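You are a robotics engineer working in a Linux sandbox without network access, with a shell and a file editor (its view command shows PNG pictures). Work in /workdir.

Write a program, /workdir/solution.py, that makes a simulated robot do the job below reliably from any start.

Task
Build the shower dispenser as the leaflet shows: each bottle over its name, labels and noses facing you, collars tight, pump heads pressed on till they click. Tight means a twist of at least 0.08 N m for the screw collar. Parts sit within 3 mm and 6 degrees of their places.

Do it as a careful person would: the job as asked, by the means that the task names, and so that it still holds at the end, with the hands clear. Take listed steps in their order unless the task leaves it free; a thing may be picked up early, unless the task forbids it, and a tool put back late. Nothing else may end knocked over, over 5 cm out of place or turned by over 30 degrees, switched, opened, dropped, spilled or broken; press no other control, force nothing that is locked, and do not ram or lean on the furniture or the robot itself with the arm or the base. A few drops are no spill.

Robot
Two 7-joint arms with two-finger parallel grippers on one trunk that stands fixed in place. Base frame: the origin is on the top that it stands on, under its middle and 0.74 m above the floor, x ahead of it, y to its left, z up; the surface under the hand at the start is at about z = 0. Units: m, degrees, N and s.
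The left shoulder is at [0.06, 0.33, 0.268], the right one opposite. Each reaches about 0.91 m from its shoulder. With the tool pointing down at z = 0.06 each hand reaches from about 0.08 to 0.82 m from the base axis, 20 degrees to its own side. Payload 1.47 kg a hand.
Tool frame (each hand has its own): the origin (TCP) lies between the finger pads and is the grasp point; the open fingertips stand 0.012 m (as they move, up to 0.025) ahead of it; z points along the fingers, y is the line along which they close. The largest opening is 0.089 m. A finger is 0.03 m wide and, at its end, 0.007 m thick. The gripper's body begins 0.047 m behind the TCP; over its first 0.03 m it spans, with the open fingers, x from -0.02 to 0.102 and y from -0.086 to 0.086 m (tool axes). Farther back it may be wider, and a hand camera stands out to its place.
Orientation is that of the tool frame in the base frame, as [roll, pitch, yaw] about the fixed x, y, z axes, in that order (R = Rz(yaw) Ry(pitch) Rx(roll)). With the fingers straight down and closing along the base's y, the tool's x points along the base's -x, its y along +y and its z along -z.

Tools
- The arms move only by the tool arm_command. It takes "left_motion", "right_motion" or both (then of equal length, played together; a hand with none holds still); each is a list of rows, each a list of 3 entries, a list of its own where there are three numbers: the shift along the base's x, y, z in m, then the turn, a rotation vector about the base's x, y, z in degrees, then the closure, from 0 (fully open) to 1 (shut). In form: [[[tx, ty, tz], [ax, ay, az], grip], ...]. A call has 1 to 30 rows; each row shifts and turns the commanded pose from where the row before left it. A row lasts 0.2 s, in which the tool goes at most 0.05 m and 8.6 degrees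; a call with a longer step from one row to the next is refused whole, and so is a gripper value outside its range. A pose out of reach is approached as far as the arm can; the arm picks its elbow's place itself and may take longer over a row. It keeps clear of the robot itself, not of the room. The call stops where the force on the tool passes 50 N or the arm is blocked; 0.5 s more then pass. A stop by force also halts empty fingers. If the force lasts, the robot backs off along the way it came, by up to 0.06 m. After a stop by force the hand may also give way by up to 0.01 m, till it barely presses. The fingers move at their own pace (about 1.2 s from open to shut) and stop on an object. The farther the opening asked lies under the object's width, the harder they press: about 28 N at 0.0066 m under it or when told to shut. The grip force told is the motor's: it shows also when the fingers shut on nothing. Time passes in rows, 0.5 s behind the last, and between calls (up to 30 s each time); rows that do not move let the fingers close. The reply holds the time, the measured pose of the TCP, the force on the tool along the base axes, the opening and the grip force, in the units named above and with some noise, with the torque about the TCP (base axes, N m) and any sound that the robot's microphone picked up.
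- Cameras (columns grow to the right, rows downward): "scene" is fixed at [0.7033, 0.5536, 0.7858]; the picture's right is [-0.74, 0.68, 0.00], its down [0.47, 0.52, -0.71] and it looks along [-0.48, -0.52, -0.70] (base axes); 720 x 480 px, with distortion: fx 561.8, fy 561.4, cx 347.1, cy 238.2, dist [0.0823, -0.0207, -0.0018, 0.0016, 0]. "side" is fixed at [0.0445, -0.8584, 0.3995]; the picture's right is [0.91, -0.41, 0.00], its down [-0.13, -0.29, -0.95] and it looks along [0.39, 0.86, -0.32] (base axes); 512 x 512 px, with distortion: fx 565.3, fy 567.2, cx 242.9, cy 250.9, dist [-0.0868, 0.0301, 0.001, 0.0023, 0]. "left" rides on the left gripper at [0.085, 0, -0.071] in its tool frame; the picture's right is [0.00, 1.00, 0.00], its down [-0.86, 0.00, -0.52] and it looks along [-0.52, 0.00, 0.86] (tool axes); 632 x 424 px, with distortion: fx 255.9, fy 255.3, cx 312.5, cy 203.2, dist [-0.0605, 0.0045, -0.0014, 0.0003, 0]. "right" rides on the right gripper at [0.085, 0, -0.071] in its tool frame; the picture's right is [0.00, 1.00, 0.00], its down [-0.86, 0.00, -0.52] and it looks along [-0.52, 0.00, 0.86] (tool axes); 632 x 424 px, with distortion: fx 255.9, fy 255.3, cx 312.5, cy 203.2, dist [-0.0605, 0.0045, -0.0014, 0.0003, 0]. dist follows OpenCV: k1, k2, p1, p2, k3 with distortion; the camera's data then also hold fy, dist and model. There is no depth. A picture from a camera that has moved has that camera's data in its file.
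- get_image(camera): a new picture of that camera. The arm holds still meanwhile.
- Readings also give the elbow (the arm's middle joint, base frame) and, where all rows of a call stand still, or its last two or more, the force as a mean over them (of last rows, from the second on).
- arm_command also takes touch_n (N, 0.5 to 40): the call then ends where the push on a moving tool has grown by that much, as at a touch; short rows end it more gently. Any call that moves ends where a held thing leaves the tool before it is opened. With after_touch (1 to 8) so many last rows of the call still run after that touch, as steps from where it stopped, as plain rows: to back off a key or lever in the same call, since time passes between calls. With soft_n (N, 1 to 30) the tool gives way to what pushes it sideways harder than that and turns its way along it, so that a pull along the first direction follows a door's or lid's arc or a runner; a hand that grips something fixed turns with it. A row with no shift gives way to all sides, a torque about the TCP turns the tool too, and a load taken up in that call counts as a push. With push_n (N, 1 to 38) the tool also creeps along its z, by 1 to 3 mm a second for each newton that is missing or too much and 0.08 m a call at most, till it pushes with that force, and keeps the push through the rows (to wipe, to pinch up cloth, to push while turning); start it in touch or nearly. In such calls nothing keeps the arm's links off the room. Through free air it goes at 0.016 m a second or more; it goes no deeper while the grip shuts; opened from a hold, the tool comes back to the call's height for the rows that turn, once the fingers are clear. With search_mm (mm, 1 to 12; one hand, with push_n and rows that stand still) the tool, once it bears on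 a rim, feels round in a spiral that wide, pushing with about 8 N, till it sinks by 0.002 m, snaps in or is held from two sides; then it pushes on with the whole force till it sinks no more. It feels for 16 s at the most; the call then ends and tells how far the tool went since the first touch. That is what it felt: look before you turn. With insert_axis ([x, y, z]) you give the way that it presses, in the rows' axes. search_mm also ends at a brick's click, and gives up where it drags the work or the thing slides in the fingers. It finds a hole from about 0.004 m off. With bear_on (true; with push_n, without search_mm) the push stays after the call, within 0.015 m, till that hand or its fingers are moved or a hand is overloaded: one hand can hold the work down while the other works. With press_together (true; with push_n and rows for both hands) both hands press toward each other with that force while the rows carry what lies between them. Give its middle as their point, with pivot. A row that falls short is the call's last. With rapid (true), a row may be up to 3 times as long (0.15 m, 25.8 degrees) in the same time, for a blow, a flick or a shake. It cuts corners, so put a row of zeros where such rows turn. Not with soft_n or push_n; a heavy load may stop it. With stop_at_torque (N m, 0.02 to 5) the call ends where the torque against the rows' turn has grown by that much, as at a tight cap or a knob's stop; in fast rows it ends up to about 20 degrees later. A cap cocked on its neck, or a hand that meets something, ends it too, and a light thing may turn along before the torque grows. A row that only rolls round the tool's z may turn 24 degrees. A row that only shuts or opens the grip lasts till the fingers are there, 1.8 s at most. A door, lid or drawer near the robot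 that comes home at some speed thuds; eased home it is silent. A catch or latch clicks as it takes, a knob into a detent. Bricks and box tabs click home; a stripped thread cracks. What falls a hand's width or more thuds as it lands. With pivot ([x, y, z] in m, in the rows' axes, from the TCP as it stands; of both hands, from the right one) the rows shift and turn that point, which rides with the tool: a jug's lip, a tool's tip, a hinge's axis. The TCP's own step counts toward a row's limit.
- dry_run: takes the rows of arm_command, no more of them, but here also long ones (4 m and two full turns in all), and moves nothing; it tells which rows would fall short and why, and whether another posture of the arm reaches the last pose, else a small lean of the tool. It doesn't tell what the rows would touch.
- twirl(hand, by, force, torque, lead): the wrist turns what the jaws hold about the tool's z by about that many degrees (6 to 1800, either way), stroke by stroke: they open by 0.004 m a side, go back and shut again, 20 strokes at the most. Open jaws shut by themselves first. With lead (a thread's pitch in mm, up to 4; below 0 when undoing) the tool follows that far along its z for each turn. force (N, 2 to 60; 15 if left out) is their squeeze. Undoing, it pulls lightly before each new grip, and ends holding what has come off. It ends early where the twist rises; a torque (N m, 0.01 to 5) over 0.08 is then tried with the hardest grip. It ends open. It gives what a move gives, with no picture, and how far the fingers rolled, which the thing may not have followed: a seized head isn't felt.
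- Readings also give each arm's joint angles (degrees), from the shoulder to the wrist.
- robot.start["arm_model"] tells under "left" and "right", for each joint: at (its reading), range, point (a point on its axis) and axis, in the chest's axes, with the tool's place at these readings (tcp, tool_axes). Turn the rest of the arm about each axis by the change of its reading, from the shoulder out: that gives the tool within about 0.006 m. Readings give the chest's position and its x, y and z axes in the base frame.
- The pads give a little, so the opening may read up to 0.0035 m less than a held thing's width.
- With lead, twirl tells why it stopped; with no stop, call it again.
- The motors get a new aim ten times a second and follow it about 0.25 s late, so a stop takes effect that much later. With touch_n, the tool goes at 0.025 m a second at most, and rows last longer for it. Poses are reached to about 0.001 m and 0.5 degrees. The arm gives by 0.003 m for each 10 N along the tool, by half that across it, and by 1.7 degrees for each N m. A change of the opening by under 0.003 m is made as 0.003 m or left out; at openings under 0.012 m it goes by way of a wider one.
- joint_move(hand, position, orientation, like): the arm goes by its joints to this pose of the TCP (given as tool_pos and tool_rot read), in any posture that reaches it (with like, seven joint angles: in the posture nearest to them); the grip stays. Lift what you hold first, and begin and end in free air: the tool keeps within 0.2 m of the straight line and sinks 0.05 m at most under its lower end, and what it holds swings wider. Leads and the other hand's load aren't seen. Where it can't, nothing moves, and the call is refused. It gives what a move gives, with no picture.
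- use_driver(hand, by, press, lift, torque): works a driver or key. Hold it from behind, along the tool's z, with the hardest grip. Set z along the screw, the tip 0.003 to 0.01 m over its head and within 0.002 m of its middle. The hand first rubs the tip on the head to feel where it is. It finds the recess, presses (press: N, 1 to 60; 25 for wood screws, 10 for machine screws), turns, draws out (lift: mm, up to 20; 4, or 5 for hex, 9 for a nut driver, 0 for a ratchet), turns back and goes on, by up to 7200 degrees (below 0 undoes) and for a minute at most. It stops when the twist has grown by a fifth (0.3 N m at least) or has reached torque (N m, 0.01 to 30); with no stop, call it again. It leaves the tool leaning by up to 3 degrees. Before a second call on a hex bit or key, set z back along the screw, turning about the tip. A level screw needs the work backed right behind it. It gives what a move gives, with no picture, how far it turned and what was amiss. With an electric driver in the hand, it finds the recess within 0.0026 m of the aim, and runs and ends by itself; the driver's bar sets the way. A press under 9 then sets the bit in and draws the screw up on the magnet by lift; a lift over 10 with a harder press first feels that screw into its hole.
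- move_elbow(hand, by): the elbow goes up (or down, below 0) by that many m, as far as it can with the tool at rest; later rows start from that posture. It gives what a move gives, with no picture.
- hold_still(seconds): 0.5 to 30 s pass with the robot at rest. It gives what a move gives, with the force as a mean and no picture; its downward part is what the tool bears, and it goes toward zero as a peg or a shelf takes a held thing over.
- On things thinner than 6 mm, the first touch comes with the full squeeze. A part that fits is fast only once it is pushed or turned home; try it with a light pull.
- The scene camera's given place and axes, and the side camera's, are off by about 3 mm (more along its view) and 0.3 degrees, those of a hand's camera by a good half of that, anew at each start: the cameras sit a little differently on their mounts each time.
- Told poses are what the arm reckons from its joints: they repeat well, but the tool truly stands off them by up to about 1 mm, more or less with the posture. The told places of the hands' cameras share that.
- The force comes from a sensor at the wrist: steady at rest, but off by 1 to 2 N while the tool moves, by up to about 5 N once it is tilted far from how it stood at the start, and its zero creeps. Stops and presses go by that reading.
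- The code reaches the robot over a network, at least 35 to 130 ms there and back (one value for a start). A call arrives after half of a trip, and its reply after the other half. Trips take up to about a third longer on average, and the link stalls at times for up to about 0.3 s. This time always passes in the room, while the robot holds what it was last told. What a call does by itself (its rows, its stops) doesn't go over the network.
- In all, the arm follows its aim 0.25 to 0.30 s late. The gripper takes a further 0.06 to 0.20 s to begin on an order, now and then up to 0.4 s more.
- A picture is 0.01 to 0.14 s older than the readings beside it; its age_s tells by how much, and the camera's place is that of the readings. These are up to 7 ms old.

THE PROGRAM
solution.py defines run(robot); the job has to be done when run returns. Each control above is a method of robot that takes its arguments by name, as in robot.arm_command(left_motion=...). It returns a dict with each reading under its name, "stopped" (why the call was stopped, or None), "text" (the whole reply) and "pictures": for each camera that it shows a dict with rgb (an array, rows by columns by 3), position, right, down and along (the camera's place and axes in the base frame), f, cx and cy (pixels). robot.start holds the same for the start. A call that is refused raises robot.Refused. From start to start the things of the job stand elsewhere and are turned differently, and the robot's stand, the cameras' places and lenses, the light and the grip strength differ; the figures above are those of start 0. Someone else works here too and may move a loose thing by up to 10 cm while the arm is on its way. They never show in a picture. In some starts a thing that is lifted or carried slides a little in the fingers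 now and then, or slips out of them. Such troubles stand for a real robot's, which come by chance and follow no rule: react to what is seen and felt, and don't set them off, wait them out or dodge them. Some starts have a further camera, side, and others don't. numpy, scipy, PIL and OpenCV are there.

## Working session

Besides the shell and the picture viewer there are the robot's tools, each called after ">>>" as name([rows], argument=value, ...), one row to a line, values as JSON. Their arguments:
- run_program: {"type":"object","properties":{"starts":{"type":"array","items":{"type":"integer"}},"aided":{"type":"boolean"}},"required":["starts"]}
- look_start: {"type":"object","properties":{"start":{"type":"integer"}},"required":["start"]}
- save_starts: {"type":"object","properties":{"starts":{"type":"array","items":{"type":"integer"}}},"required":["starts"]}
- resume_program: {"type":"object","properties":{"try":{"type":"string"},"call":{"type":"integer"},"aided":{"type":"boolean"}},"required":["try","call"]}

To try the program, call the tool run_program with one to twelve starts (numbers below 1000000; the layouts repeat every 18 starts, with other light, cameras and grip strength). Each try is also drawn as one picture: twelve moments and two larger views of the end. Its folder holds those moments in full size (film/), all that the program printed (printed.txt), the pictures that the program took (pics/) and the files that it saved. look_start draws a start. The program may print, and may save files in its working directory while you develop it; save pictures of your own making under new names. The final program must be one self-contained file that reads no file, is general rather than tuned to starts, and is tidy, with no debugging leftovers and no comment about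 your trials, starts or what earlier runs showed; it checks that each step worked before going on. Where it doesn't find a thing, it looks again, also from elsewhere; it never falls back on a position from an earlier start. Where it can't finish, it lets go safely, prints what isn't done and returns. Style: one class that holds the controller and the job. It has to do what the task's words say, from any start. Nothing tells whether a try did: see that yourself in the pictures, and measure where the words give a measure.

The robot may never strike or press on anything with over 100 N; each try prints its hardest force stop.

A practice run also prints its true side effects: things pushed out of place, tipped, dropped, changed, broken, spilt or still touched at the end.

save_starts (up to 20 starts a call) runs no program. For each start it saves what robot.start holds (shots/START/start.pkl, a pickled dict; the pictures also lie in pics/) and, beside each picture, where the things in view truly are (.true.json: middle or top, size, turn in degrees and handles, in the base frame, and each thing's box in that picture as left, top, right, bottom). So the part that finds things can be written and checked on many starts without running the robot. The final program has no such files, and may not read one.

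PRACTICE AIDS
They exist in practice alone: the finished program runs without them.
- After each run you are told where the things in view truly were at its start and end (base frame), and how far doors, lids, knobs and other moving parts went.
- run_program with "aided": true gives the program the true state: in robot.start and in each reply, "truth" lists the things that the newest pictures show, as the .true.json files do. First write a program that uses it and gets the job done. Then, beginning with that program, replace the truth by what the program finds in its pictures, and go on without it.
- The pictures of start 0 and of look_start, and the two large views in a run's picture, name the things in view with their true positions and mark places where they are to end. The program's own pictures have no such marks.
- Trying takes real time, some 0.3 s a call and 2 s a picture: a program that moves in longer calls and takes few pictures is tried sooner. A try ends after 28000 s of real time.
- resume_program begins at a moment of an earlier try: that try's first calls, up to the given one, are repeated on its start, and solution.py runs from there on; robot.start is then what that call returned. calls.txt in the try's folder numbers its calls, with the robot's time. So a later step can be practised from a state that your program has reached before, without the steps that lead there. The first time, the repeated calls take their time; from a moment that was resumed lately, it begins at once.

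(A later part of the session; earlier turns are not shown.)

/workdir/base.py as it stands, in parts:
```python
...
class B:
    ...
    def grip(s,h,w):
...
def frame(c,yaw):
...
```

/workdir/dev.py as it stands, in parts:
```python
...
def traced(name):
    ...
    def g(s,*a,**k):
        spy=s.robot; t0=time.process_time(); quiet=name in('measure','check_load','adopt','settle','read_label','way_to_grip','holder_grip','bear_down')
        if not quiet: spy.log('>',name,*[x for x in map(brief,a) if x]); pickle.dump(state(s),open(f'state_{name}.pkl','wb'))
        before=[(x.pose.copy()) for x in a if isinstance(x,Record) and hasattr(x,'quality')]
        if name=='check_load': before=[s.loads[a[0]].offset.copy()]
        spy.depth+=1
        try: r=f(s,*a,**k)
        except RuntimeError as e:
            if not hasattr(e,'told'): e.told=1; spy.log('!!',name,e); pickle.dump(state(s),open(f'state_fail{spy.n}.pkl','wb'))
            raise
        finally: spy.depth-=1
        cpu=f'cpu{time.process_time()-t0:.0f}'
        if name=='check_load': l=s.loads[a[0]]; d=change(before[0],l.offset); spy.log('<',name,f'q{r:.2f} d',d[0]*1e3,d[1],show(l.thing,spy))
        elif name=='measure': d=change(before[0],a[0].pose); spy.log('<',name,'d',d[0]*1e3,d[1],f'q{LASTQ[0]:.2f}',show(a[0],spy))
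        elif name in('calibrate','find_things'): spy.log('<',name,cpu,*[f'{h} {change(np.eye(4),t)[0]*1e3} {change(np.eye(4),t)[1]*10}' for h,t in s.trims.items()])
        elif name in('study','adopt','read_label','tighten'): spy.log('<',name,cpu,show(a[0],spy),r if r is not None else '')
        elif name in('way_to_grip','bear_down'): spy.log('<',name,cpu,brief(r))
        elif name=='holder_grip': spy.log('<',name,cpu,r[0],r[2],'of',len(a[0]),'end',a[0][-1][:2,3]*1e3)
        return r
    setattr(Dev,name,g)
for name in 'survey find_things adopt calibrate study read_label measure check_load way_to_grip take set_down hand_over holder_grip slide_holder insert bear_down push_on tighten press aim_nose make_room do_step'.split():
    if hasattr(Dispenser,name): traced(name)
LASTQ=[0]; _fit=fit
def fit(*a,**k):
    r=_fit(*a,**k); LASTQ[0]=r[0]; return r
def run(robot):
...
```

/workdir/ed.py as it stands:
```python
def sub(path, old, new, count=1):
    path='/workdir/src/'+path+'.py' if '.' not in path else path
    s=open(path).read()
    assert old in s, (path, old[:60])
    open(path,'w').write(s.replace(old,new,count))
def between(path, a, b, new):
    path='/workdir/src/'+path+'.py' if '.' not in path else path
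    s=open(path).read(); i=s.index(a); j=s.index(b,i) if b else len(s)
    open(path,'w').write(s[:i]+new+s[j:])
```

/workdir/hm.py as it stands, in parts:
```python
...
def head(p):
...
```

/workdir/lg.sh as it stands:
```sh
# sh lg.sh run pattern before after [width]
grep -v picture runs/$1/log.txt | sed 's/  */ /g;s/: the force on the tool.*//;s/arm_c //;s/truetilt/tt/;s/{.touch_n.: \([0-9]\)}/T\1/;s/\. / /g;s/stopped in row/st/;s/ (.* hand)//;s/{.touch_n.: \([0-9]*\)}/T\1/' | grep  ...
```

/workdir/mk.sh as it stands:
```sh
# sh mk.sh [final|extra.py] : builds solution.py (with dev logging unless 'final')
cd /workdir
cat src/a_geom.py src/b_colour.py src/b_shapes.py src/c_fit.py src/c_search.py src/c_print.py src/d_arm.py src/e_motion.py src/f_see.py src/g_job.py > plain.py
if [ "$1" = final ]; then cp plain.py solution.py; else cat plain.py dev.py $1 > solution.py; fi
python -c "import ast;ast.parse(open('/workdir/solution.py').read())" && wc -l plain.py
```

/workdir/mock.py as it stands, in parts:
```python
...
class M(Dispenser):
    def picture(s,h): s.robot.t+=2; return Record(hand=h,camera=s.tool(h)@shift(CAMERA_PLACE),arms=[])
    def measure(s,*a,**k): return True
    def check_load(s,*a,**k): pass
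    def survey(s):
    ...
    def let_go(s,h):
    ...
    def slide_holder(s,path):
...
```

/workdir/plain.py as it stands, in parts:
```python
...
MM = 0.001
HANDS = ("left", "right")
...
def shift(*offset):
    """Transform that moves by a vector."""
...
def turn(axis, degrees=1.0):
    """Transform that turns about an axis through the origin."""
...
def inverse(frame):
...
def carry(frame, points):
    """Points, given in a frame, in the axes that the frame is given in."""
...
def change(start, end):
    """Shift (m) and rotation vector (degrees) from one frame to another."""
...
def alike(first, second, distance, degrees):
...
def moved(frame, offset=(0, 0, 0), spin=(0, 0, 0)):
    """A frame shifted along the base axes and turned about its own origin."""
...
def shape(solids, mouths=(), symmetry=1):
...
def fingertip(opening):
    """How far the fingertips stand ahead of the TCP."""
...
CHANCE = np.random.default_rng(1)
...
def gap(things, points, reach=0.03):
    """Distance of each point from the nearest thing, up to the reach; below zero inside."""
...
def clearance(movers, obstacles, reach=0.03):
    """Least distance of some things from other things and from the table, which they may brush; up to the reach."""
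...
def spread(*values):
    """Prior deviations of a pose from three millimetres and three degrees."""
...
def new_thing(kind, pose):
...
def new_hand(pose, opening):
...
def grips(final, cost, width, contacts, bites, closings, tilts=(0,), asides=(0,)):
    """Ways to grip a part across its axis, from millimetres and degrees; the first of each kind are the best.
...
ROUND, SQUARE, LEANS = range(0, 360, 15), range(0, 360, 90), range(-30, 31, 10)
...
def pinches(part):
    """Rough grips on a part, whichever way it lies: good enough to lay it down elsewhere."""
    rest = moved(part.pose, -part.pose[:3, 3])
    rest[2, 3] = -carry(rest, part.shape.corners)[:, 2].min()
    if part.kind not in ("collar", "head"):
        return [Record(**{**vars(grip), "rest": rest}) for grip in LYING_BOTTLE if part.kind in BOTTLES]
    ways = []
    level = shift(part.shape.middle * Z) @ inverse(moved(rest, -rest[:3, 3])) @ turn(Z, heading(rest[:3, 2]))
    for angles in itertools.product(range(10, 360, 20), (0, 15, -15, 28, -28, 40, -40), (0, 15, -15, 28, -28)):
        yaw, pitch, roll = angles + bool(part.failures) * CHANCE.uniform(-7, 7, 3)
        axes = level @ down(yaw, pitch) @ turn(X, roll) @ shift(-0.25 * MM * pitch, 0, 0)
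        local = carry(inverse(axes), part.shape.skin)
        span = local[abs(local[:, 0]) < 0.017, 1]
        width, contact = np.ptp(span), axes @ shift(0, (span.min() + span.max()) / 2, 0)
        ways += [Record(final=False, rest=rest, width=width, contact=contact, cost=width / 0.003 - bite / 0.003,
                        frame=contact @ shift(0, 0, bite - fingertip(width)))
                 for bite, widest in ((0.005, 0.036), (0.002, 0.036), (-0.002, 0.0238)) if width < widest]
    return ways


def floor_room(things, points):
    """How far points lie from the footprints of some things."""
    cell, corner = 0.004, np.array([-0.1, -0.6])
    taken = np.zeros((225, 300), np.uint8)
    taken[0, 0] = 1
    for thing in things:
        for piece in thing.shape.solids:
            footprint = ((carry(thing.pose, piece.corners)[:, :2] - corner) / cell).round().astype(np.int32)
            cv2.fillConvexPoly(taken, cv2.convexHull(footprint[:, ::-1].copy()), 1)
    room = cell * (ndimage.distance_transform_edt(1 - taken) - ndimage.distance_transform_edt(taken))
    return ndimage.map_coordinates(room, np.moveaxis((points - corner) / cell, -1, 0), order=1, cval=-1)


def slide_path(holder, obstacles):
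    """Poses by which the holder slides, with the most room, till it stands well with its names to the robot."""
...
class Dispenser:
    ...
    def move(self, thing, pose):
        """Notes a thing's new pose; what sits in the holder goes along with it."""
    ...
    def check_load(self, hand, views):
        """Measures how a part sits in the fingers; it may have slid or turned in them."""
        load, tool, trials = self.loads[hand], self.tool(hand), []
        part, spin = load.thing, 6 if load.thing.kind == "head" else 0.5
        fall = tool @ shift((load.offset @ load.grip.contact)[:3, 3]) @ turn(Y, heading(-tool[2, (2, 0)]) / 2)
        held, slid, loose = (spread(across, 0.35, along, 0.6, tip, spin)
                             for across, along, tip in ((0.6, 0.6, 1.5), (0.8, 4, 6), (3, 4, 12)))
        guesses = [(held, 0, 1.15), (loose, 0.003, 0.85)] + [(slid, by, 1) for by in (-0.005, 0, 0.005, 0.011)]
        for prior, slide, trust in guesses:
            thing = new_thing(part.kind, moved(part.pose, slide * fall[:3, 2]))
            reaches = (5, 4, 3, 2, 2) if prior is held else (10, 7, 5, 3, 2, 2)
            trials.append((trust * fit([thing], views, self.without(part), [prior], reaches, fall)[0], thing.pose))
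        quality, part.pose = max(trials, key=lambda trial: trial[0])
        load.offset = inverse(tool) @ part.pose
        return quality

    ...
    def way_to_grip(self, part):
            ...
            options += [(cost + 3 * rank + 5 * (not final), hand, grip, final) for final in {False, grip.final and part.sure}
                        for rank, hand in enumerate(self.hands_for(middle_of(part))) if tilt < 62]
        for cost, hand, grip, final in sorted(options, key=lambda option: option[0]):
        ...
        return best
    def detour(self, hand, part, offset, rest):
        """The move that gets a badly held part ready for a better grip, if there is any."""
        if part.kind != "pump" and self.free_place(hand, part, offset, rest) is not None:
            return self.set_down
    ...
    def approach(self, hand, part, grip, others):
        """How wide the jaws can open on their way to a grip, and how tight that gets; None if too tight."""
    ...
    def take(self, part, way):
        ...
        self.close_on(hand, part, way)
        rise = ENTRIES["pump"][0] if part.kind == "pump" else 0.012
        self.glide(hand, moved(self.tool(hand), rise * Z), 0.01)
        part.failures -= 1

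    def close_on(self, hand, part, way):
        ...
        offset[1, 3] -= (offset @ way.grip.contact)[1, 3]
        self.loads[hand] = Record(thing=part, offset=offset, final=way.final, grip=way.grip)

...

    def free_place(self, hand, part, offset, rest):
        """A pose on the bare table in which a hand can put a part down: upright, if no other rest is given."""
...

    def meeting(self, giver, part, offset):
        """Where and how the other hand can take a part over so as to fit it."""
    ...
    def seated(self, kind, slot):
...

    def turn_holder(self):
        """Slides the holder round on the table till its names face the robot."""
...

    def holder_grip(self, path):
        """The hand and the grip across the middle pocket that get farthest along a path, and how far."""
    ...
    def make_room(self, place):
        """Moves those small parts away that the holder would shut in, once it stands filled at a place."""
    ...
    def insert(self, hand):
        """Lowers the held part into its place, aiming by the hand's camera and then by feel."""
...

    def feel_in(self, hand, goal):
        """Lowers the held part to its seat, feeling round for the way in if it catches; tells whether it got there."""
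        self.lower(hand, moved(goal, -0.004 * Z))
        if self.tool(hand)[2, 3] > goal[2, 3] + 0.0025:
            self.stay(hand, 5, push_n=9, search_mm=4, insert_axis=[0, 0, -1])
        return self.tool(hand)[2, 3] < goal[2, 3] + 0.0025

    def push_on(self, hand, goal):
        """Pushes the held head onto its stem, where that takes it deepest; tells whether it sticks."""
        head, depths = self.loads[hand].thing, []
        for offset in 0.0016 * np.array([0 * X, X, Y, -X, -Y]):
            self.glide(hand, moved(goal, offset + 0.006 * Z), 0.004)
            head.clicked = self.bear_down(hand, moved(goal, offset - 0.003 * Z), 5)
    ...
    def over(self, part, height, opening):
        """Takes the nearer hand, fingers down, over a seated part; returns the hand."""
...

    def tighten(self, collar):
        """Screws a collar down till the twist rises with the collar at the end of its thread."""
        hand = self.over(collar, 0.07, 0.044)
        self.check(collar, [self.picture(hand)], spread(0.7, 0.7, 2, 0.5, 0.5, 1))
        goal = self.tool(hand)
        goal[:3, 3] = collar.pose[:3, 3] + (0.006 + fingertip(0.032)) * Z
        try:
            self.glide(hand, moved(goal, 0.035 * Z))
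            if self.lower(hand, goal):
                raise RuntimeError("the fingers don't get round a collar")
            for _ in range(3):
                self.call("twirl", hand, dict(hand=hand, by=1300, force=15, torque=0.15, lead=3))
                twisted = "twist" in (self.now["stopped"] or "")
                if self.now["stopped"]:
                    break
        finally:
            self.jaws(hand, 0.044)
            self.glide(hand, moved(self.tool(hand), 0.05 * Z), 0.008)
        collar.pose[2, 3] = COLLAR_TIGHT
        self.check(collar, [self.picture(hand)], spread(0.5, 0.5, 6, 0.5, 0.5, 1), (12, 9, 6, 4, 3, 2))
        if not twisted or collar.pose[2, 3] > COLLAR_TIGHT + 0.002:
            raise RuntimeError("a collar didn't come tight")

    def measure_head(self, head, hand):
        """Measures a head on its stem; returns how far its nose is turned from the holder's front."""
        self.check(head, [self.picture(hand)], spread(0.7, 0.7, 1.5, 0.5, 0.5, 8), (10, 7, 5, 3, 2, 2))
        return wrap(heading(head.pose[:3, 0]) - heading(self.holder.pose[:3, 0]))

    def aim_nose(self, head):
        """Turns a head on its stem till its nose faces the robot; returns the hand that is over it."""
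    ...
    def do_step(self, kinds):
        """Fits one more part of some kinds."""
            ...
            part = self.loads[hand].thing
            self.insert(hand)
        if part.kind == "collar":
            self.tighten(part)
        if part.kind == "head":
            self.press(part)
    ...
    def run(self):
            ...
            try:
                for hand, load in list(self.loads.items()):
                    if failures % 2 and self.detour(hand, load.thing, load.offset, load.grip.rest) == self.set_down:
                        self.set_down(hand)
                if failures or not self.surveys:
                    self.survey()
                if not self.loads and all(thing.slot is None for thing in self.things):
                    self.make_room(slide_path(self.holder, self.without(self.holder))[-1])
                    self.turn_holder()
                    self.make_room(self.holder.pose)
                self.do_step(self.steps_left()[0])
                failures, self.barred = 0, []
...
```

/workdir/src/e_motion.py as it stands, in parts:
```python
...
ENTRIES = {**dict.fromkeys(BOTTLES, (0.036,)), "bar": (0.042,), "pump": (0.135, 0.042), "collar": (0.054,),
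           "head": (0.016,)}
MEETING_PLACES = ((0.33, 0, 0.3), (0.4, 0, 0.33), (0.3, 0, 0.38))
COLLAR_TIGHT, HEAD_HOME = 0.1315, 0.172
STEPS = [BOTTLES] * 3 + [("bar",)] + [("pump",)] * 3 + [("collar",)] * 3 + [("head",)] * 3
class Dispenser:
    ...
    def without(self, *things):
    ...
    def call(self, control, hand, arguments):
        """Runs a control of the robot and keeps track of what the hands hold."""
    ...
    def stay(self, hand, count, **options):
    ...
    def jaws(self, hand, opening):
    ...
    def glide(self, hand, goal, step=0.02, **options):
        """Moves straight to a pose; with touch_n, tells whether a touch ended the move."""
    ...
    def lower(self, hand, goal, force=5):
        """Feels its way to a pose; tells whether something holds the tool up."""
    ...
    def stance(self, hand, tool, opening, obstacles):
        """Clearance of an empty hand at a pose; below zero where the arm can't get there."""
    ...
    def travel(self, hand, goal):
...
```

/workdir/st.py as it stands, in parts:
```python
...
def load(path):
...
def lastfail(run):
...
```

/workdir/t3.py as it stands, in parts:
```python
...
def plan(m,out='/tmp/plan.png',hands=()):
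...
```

View /tmp/plan.png

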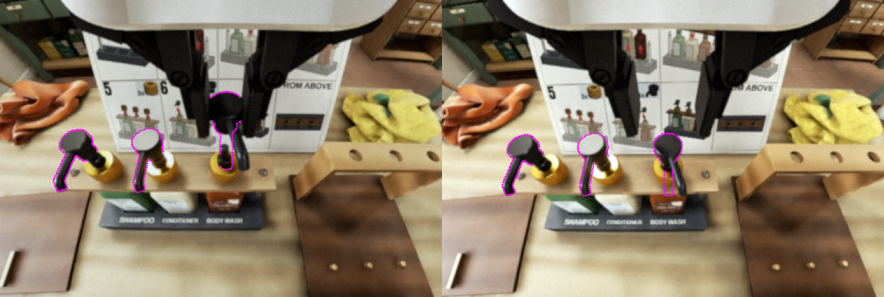

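```bash
cd /workdir && sh lg.sh 018_start78 '!! ' 9 0 170; cat > /tmp/b.py <<'EOF'
from t3 import *
import glob,collections
f=sorted(glob.glob('runs/018_start78/state_fail*'),key=lambda s:int(s.split('fail')[1][:-4]))[0][5:]
m=load(f); l=m.loads['left']; print(m.sides,l.grip.rest is None,change(inverse(l.grip.frame),l.offset)[0]*1e3,change(inverse(l.grip.frame),l.offset)[1],l.grip.frame[:3,2]*10)
p=m.free_place('left',l.thing,inverse(l.grip.frame),l.grip.rest); print(p if p is None else p[:3,3]*1e3)
a=plan(m)
m=lastfail('018_start86'); c=[t for t in m.things if t.kind=='collar' and t.slot is None][0]; o=m.without(c)
for tilt in (58,61,64,67,70):
    G=grips(False,0,32,[(0,0,18),(0,0,22)],(5,2),ROUND,(tilt,-tilt),(0,5,-5))
    print(tilt,[sum(bool(m.approach(h,c,g,o)) for g in G) for h in HANDS],end='; ')
cv2.imwrite('/tmp/plan.png',np.hstack([a[60:,:560],plan(m)[60:,200:700]]))
EOF
python /tmp/b.py; echo; grep -h -B14 search_mm runs/01[678]*/log.txt | grep 'check_load\|search_mm' | grep -B1 search_mm | grep -o ' \(collar\|pump\|bar\|green\|cream\|brown\) \[' | sort | uniq -c
```

```text
 154 388  joint l p [542.8 220.9 181.2] F [-0.1 0.3 0.1] o 70.0 
 155 390  l p [542.4 220.7 102.2] F [0 0.3 0.5] o 70.0 
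 156 390 < measure d [-0.8 -0.1 0.1] [-0 0 0.1] q0.42 brown [513.6 222 22 ] y-85.0 t89.7 q0.55 ERR [-0.4 -0 -1 ] dy11.0 tt 90
 157 391  l p [540.3 221 93 ] F [0.1 0.1 0.3] o 70.0 
 158 397  l T5 p [530.8 220.5 35.4] F [-0.2 0.2 0.3] o 70.0 
 159 398  l T5 p [531 220.6 33.8] F [-0.3 0.2 0.2] o 70.0 
 160 400  l p [530.9 220.6 33.8] F [-0.2 0.3 0.2] o 46.0 
 161 401  l p [530.9 220.5 46.1] F [-0.1 0.3 -0.1] o 46.0 
 161 401 > set_down left
 161 401 !! set_down there is no room to set the brown down
[np.float64(-0.6550000000000002), np.float64(0.54)] True [-0.9 -0.5  0.8] [-0.1 -0.   0.4] [ 9.8 -0.  -1.7]
[180.   44.7   0. ]
58 [0, 4]; 61 [0, 2]; 64 [0, 4]; 67 [0, 6]; 70 [0, 4]; 
      8  collar [
      2  cream [
      1  green [
      1  pump [
```

View /tmp/plan.png

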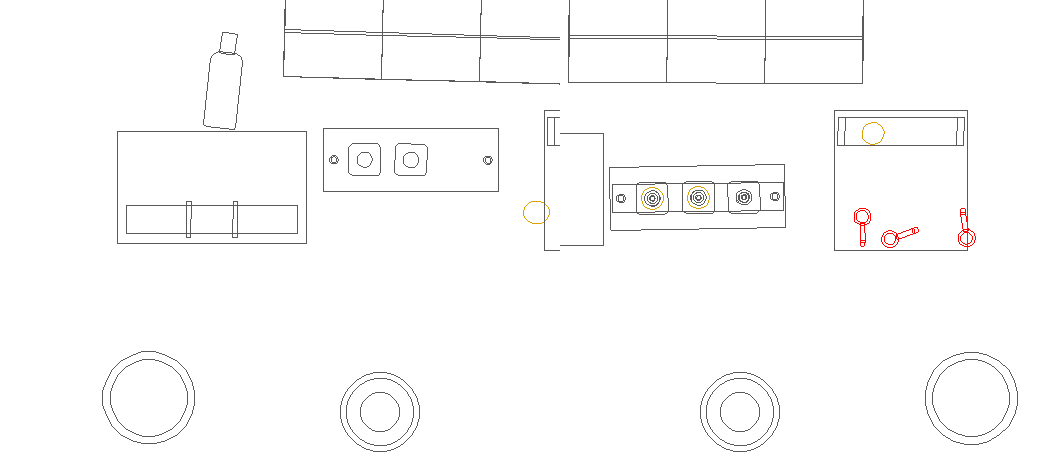

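```bash
cd /workdir && cat > /tmp/e6.py <<'EOF'
from ed import *
# multi-start measuring
between('f_see','    def measure(','    def check_load(','''    def measure(self, thing, views, prior, reaches=(6, 4, 3, 2, 2), least=0.17, guesses=()):
        """Measures a thing anew; tells whether the views show it about where it was, or near one of some guesses."""
        trials = [new_thing(thing.kind, pose) for pose in (thing.pose, *guesses)]
        qualities = [fit([trial], views, self.without(thing), [prior], reaches)[0] for trial in trials]
        if max(qualities) >= least:
            self.move(thing, trials[np.argmax(qualities)].pose)
        return max(qualities) >= least

    def check(self, thing, views, prior, reaches=(6, 4, 3, 2, 2), least=0.17, guesses=()):
        if not self.measure(thing, views, prior, reaches, least, guesses):
            raise RuntimeError(f"the {thing.kind} isn't where it was")

''')
between('f_see','''        guesses = [(held, 0, 1.15)''','''            reaches = (5''','''        guesses = [(held, 0, 0, 1.15), (loose, 0.003, 0, 0.85)] + [(slid, by * MM, 0, 1) for by in (-5, 0, 5, 11)]
        if part.kind == "head":
            guesses += [(slid, 0, sign * yaw, 0.95) for yaw in (12, 25, 40) for sign in (1, -1)]
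        for prior, slide, yaw, trust in guesses:
            thing = new_thing(part.kind, moved(part.pose, slide * fall[:3, 2]) @ turn(Z, yaw))
''')
sub('g_job','''spread(0.7, 0.7, 1.5, 0.5, 0.5, 8), (10, 7, 5, 3, 2, 2))''','''spread(0.7, 0.7, 1.5, 0.5, 0.5, 8), (10, 7, 5, 3, 2, 2),
                   guesses=[head.pose @ turn(Z, yaw) for yaw in range(12, 360, 12)])''')
# steep pinches
sub('d_arm','''    for angles in itertools.product(range(10, 360, 20), (0, 15, -15, 28, -28, 40, -40), (0, 15, -15, 28, -28)):
        yaw, pitch, roll = angles + bool(part.failures) * CHANCE.uniform(-7, 7, 3)
''','''    leans = [*itertools.product((0, 15, -15, 28, -28, 40, -40), (0, 15, -15, 28, -28)), (52, 0), (-52, 0), (-63, 0)]
    for closing, lean in itertools.product(range(10, 360, 20), leans):
        yaw, pitch, roll = (closing, *lean) + bool(part.failures) * CHANCE.uniform(-1, 1, 3) * (10, 6, 4)
''')
sub('d_arm','shift(-0.25 * MM * pitch, 0, 0)','shift(np.clip(-pitch / 4, -10, 10) * MM, 0, 0)')
sub('g_job','if tilt < 62]','if tilt < (62 if grip.rest is None else 70)]')
# set down
between('g_job','    def free_place(','    def meeting(','''    def free_spots(self, hand, others, radius, girth):
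        """Spots on the bare table, well apart, for a thing of some greatest and least half width; the best first."""
        across = np.arange(self.sides[0] + 0.07 + radius, self.sides[1] - 0.07 - radius, 0.02)
        spots = np.stack(np.meshgrid(np.arange(0.18, 0.47, 0.02), across, 0.004), -1).reshape(-1, 3)
        room = gap(others, spots, 0.05 + radius) - girth
        reach = np.linalg.norm(spots - self.arms[hand].points[0] * (1, 1, 0), axis=1)
        merit = room - 0.15 * abs(reach - 0.3) - 0.3 * np.maximum(0.23 - spots[:, 0], 0)
        usable = (room > 0.012) & (reach < 0.7) & ((spots[:, 0] < 0.39) | (abs(spots[:, 1]) < 0.25))
        while usable.any():
            spot = spots[usable][np.argmax(merit[usable])]
            usable &= np.linalg.norm(spots - spot, axis=1) > 0.043
            yield spot * (1, 1, 0)

    def free_place(self, hand, part, offset, rest):
        """A pose on the bare table in which a hand can put a part down: upright, if no other rest is given."""
        others, rest = self.without(part), np.eye(4) if rest is None else rest
        margin = 0 if hand in self.loads else 0.003
        lack = 0.0015 - clearance([new_hand(rest @ inverse(offset), 0.024)], [])
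        if part.kind == "pump" or lack > 0.006 - 2 * margin:
            return None
        radius = np.linalg.norm(carry(rest, part.shape.corners)[:, :2], axis=1).max()
        spots = self.free_spots(hand, others, radius, 0.02 if part.kind == "bar" else radius)
        for spot, yaw in itertools.product(spots, range(0, 360, 20)):
            pose = shift(spot + max(lack, 0) * Z) @ turn(Z, yaw) @ rest
            tool = pose @ inverse(offset)
            wrist = carry(tool, -0.25 * Z) - self.arms[hand].points[0]
            if np.linalg.norm(wrist) < 0.26 + margin or gap(others, carry(pose, part.shape.skin)).min() < 0.01:
                continue
            if self.stance(hand, tool, 0.06, others) > 0.001 and all(
                    self.stance(hand, above, 0.089, others) > 0.014 + margin
                    for above in (tool @ shift(0, 0, -0.07), moved(tool, 0.025 * Z), moved(tool, 0.15 * Z))):
                return pose
        return None

    def set_down(self, hand):
        """Puts what a hand holds on a free place of the table, or else back where it came from."""
        load = self.loads[hand]
        part, place = load.thing, self.free_place(hand, load.thing, load.offset, load.grip.rest)
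        if place is None:
            place, part.failures = load.origin, part.failures + 1
        if place is None:
            raise RuntimeError(f"there is no room to set the {part.kind} down")
        self.travel(hand, moved(place, (lift_of(part) + 0.028) * Z) @ inverse(load.offset))
        self.check_load(hand, [self.picture(hand)])
        goal = place @ inverse(load.offset)
        if not self.lower(hand, moved(goal, (lift_of(part) + 0.013) * Z), 4):
            self.lower(hand, moved(goal, -0.006 * Z), 4)
        if self.tool(hand)[2, 3] > goal[2, 3] + 0.012:
            self.barred.append((hand, goal))
            self.glide(hand, moved(goal, (lift_of(part) + 0.04) * Z), 0.008)
            raise RuntimeError(f"something is in the way of the {part.kind}")
        self.let_go(hand)

''')
sub('g_job','if part.kind != "pump" and self.free_place','if self.free_place')
sub('g_job','''        rise = ENTRIES["pump"][0] if part.kind == "pump" else 0.012
        self.glide(hand, moved(self.tool(hand), rise * Z), 0.01)
''','''        self.loads[hand].origin = part.pose
        self.glide(hand, moved(self.tool(hand), lift_of(part) * Z), 0.01)
''')
sub('g_job','final=way.final, grip=way.grip)','final=way.final, grip=way.grip, origin=None)')
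sub('d_arm','''def floor_room(''','''def lift_of(part):
    """How far a part has to be lifted straight up to come free."""
    return 0.135 if part.kind == "pump" else 0.012


def floor_room(''')
between('g_job','''                for hand, load in list(self.loads.items()):
                    if failures % 2''','''                self.do_step(''','''                if failures or not self.surveys:
                    self.survey()
                if all(thing.slot is None for thing in self.things):
                    self.place_holder()
''')
between('g_job','    def turn_holder(','    def holder_grip(','''    def place_holder(self):
        """Slides the holder round on the table till it has room and its names face the robot."""
        for hand in list(self.loads):
            self.set_down(hand)
        self.make_room(slide_path(self.holder, self.without(self.holder))[-1])
        for _ in range(7):
            path = slide_path(self.holder, self.without(self.holder))
            if alike(self.holder.pose, path[-1], 0.04, 2):
                return self.make_room(self.holder.pose)
            self.slide_holder(path)
        raise RuntimeError("the holder doesn't face the robot")

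''')
# collars
between('g_job','    def feel_in(','    def push_on(','''    def feel_in(self, hand, goal):
        """Lowers the held part to its seat, feeling round for the way in if it catches; tells whether it got there.

        A collar only has to hang on the pump's stem, since the turning fingers centre it.
        """
        short = 0.016 if self.loads[hand].thing.kind == "collar" else 0.0025
        self.lower(hand, moved(goal, -0.004 * Z))
        if self.tool(hand)[2, 3] > goal[2, 3] + short:
            self.stay(hand, 5, push_n=9, search_mm=4, insert_axis=[0, 0, -1])
        return self.tool(hand)[2, 3] < goal[2, 3] + short

''')
between('g_job','    def tighten(','    def measure_head(','''    def tighten(self, collar):
        """Screws a collar down till the twist rises with the collar at the end of its thread."""
        hand, twisted = self.over(collar, 0.07, 0.048), False
        for _ in range(6):
            seat, views = self.seat("collar", collar.slot), [self.picture(hand)]
            self.check(collar, views, spread(1, 1, 2, 0.5, 0.5, 1), (9, 6, 4, 3, 2, 2),
                       guesses=[moved(seat, rise * MM * Z) for rise in (-9, -4.5, 0, 10)])
            self.measure(self.seated("pump", collar.slot), views, spread(0.7, 0.7, 0.1, 0.05, 0.05, 0.3))
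            if twisted and collar.pose[2, 3] < COLLAR_TIGHT + 0.0025:
                return
            twisted = self.twirl(hand, collar, -240 if twisted else 1300)
        raise RuntimeError("a collar didn't come tight")

    def twirl(self, hand, collar, by):
        """Turns a collar about its pump; tells whether that ended because the twist rose."""
        seat, goal = self.seat("collar", collar.slot), self.tool(hand)
        goal[:3, 3] = *seat[:2, 3], min(collar.pose[2, 3], seat[2, 3]) + 0.006 + fingertip(0.032)
        by = min(by, 360 * (goal[2, 3] - fingertip(0.032) - COLLAR_TIGHT - 0.002) / PITCH)
        try:
            self.glide(hand, moved(goal, 0.04 * Z))
            if self.lower(hand, goal):
                raise RuntimeError("the fingers don't get round a collar")
            self.call("twirl", hand, dict(hand=hand, by=float(by), force=15, torque=0.15, lead=float(np.sign(by) * PITCH / MM)))
            return by > 0 and "twist" in (self.now["stopped"] or "")
        finally:
            self.jaws(hand, 0.048)
            self.glide(hand, moved(self.tool(hand), (seat[2, 3] + 0.07 - self.tool(hand)[2, 3]) * Z), 0.008)

''')
sub('e_motion','COLLAR_TIGHT, HEAD_HOME = 0.1315, 0.172','PITCH, COLLAR_TIGHT, HEAD_HOME = 0.003, 0.1315, 0.172')
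sub('g_job','''            self.insert(hand)
        if part.kind == "collar":''','''            self.insert(hand)
            if part.kind not in ("collar", "head"):
                self.check(part, [self.picture(hand)], spread(0.5, 0.5, 0.1, 0.05, 0.05, 0.3), least=0.12)
        if part.kind == "collar":''')
sub('/workdir/dev.py',"bear_down push_on tighten","bear_down push_on tighten twirl")
sub('/workdir/dev.py',"r=_fit(*a,**k); LASTQ[0]=r[0]; return r","r=_fit(*a,**k); LASTQ[0]=max(LASTQ[0],r[0]); return r")
sub('/workdir/dev.py',"spy=s.robot; t0=","spy=s.robot; LASTQ[0]=0; t0=")
sub('/workdir/mock.py',"    def measure(s,*a,**k): return True","    def measure(s,t,*a,**k):\n        if t.kind=='collar' and t.slot is not None: t.pose[2,3]=COLLAR_TIGHT\n        return True")
EOF
python /tmp/e6.py; sh mk.sh; grep -h '< tighten' runs/01[78]*/log.txt | sed 's/.*collar \[ *[-0-9.]* *[-0-9.]* *//;s/ *\].*//' | sort -n | awk '{a[NR]=$1} END{print a[1],a[3],a[int(NR/2)],a[NR-2],a[NR],NR}'; grep -h '\. twirl' runs/01[78]*/log.txt | grep -o 'rolled: [0-9.]*' | cut -c9- | sort -n | awk '{a[NR]=$1} END{print a[1],a[3],a[int(NR/2)],a[NR-2],a[NR],NR}';  grep -h -m1 '\. twirl' runs/018_start80/log.txt | cut -c1-330; grep -ho 'heard: .*' runs/01[678]*/log.txt | sort | uniq -c
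```

```text
1901 plain.py
140.3 140.6 142. 143.6 144.4 55
91.0 1064.0 1084.0 1089.0 1092.0 56
 324   798   . twirl r {'by': 1300, 'force': 15, 'torque': 0.15, 'lead': 3} p [337.8  13.7 161. ] F [-0.8  0.8 -0.5] o 47.1 the twist at the wrist rose to the torque asked for fingers rolled: 1083.0 | strokes: 8
     70 heard: snap
      1 heard: thud
      1 heard: thud, thud, thud, thud | stops so far: 1, the hardest at 50 N
```

```bash
cd /workdir && ls && wc -l src/*.py && cat mk.sh m.sh
```

```text
base.py
cl.py
core.py
cr.py
d2.sh
det.py
dev.py
ds.py
ed.py
fs.py
geo.py
hm.py
hv.py
kin.py
lab.py
lg.sh
m.sh
mc.py
mk.sh
mock.py
mv.py
om.py
pics
plain.py
pr.sh
px.py
res.py
retrain.sh
rs.py
runs
shots
sl.py
sl2.py
solution.py
src
st.py
start0
su.sh
sv.py
t1.py
t1b.py
t2.py
t3.py
t4.py
tr.py
train.py
tt.py
v
vw.py
x1.py
x2.py
   144 src/a_geom.py
    30 src/b_colour.py
   195 src/b_shapes.py
    88 src/c_fit.py
    34 src/c_print.py
   257 src/c_search.py
   159 src/d_arm.py
   226 src/e_motion.py
   230 src/f_see.py
   538 src/g_job.py
  1901 total
# sh mk.sh [final|extra.py] : builds solution.py (with dev logging unless 'final')
cd /workdir
cat src/a_geom.py src/b_colour.py src/b_shapes.py src/c_fit.py src/c_search.py src/c_print.py src/d_arm.py src/e_motion.py src/f_see.py src/g_job.py > plain.py
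if [ "$1" = final ]; then cp plain.py solution.py; else cat plain.py dev.py $1 > solution.py; fi
python -c "import ast;ast.parse(open('/workdir/solution.py').read())" && wc -l plain.py
(python t1.py 22 23 28 29 33 > /tmp/a 2>&1) & (python t1.py 24 30 31 32 35 > /tmp/b 2>&1); wait; cat /tmp/a /tmp/b | sed 's/np.float64//g;s/ near \[\]//' | grep -v "is built" | cut -c1-270
```

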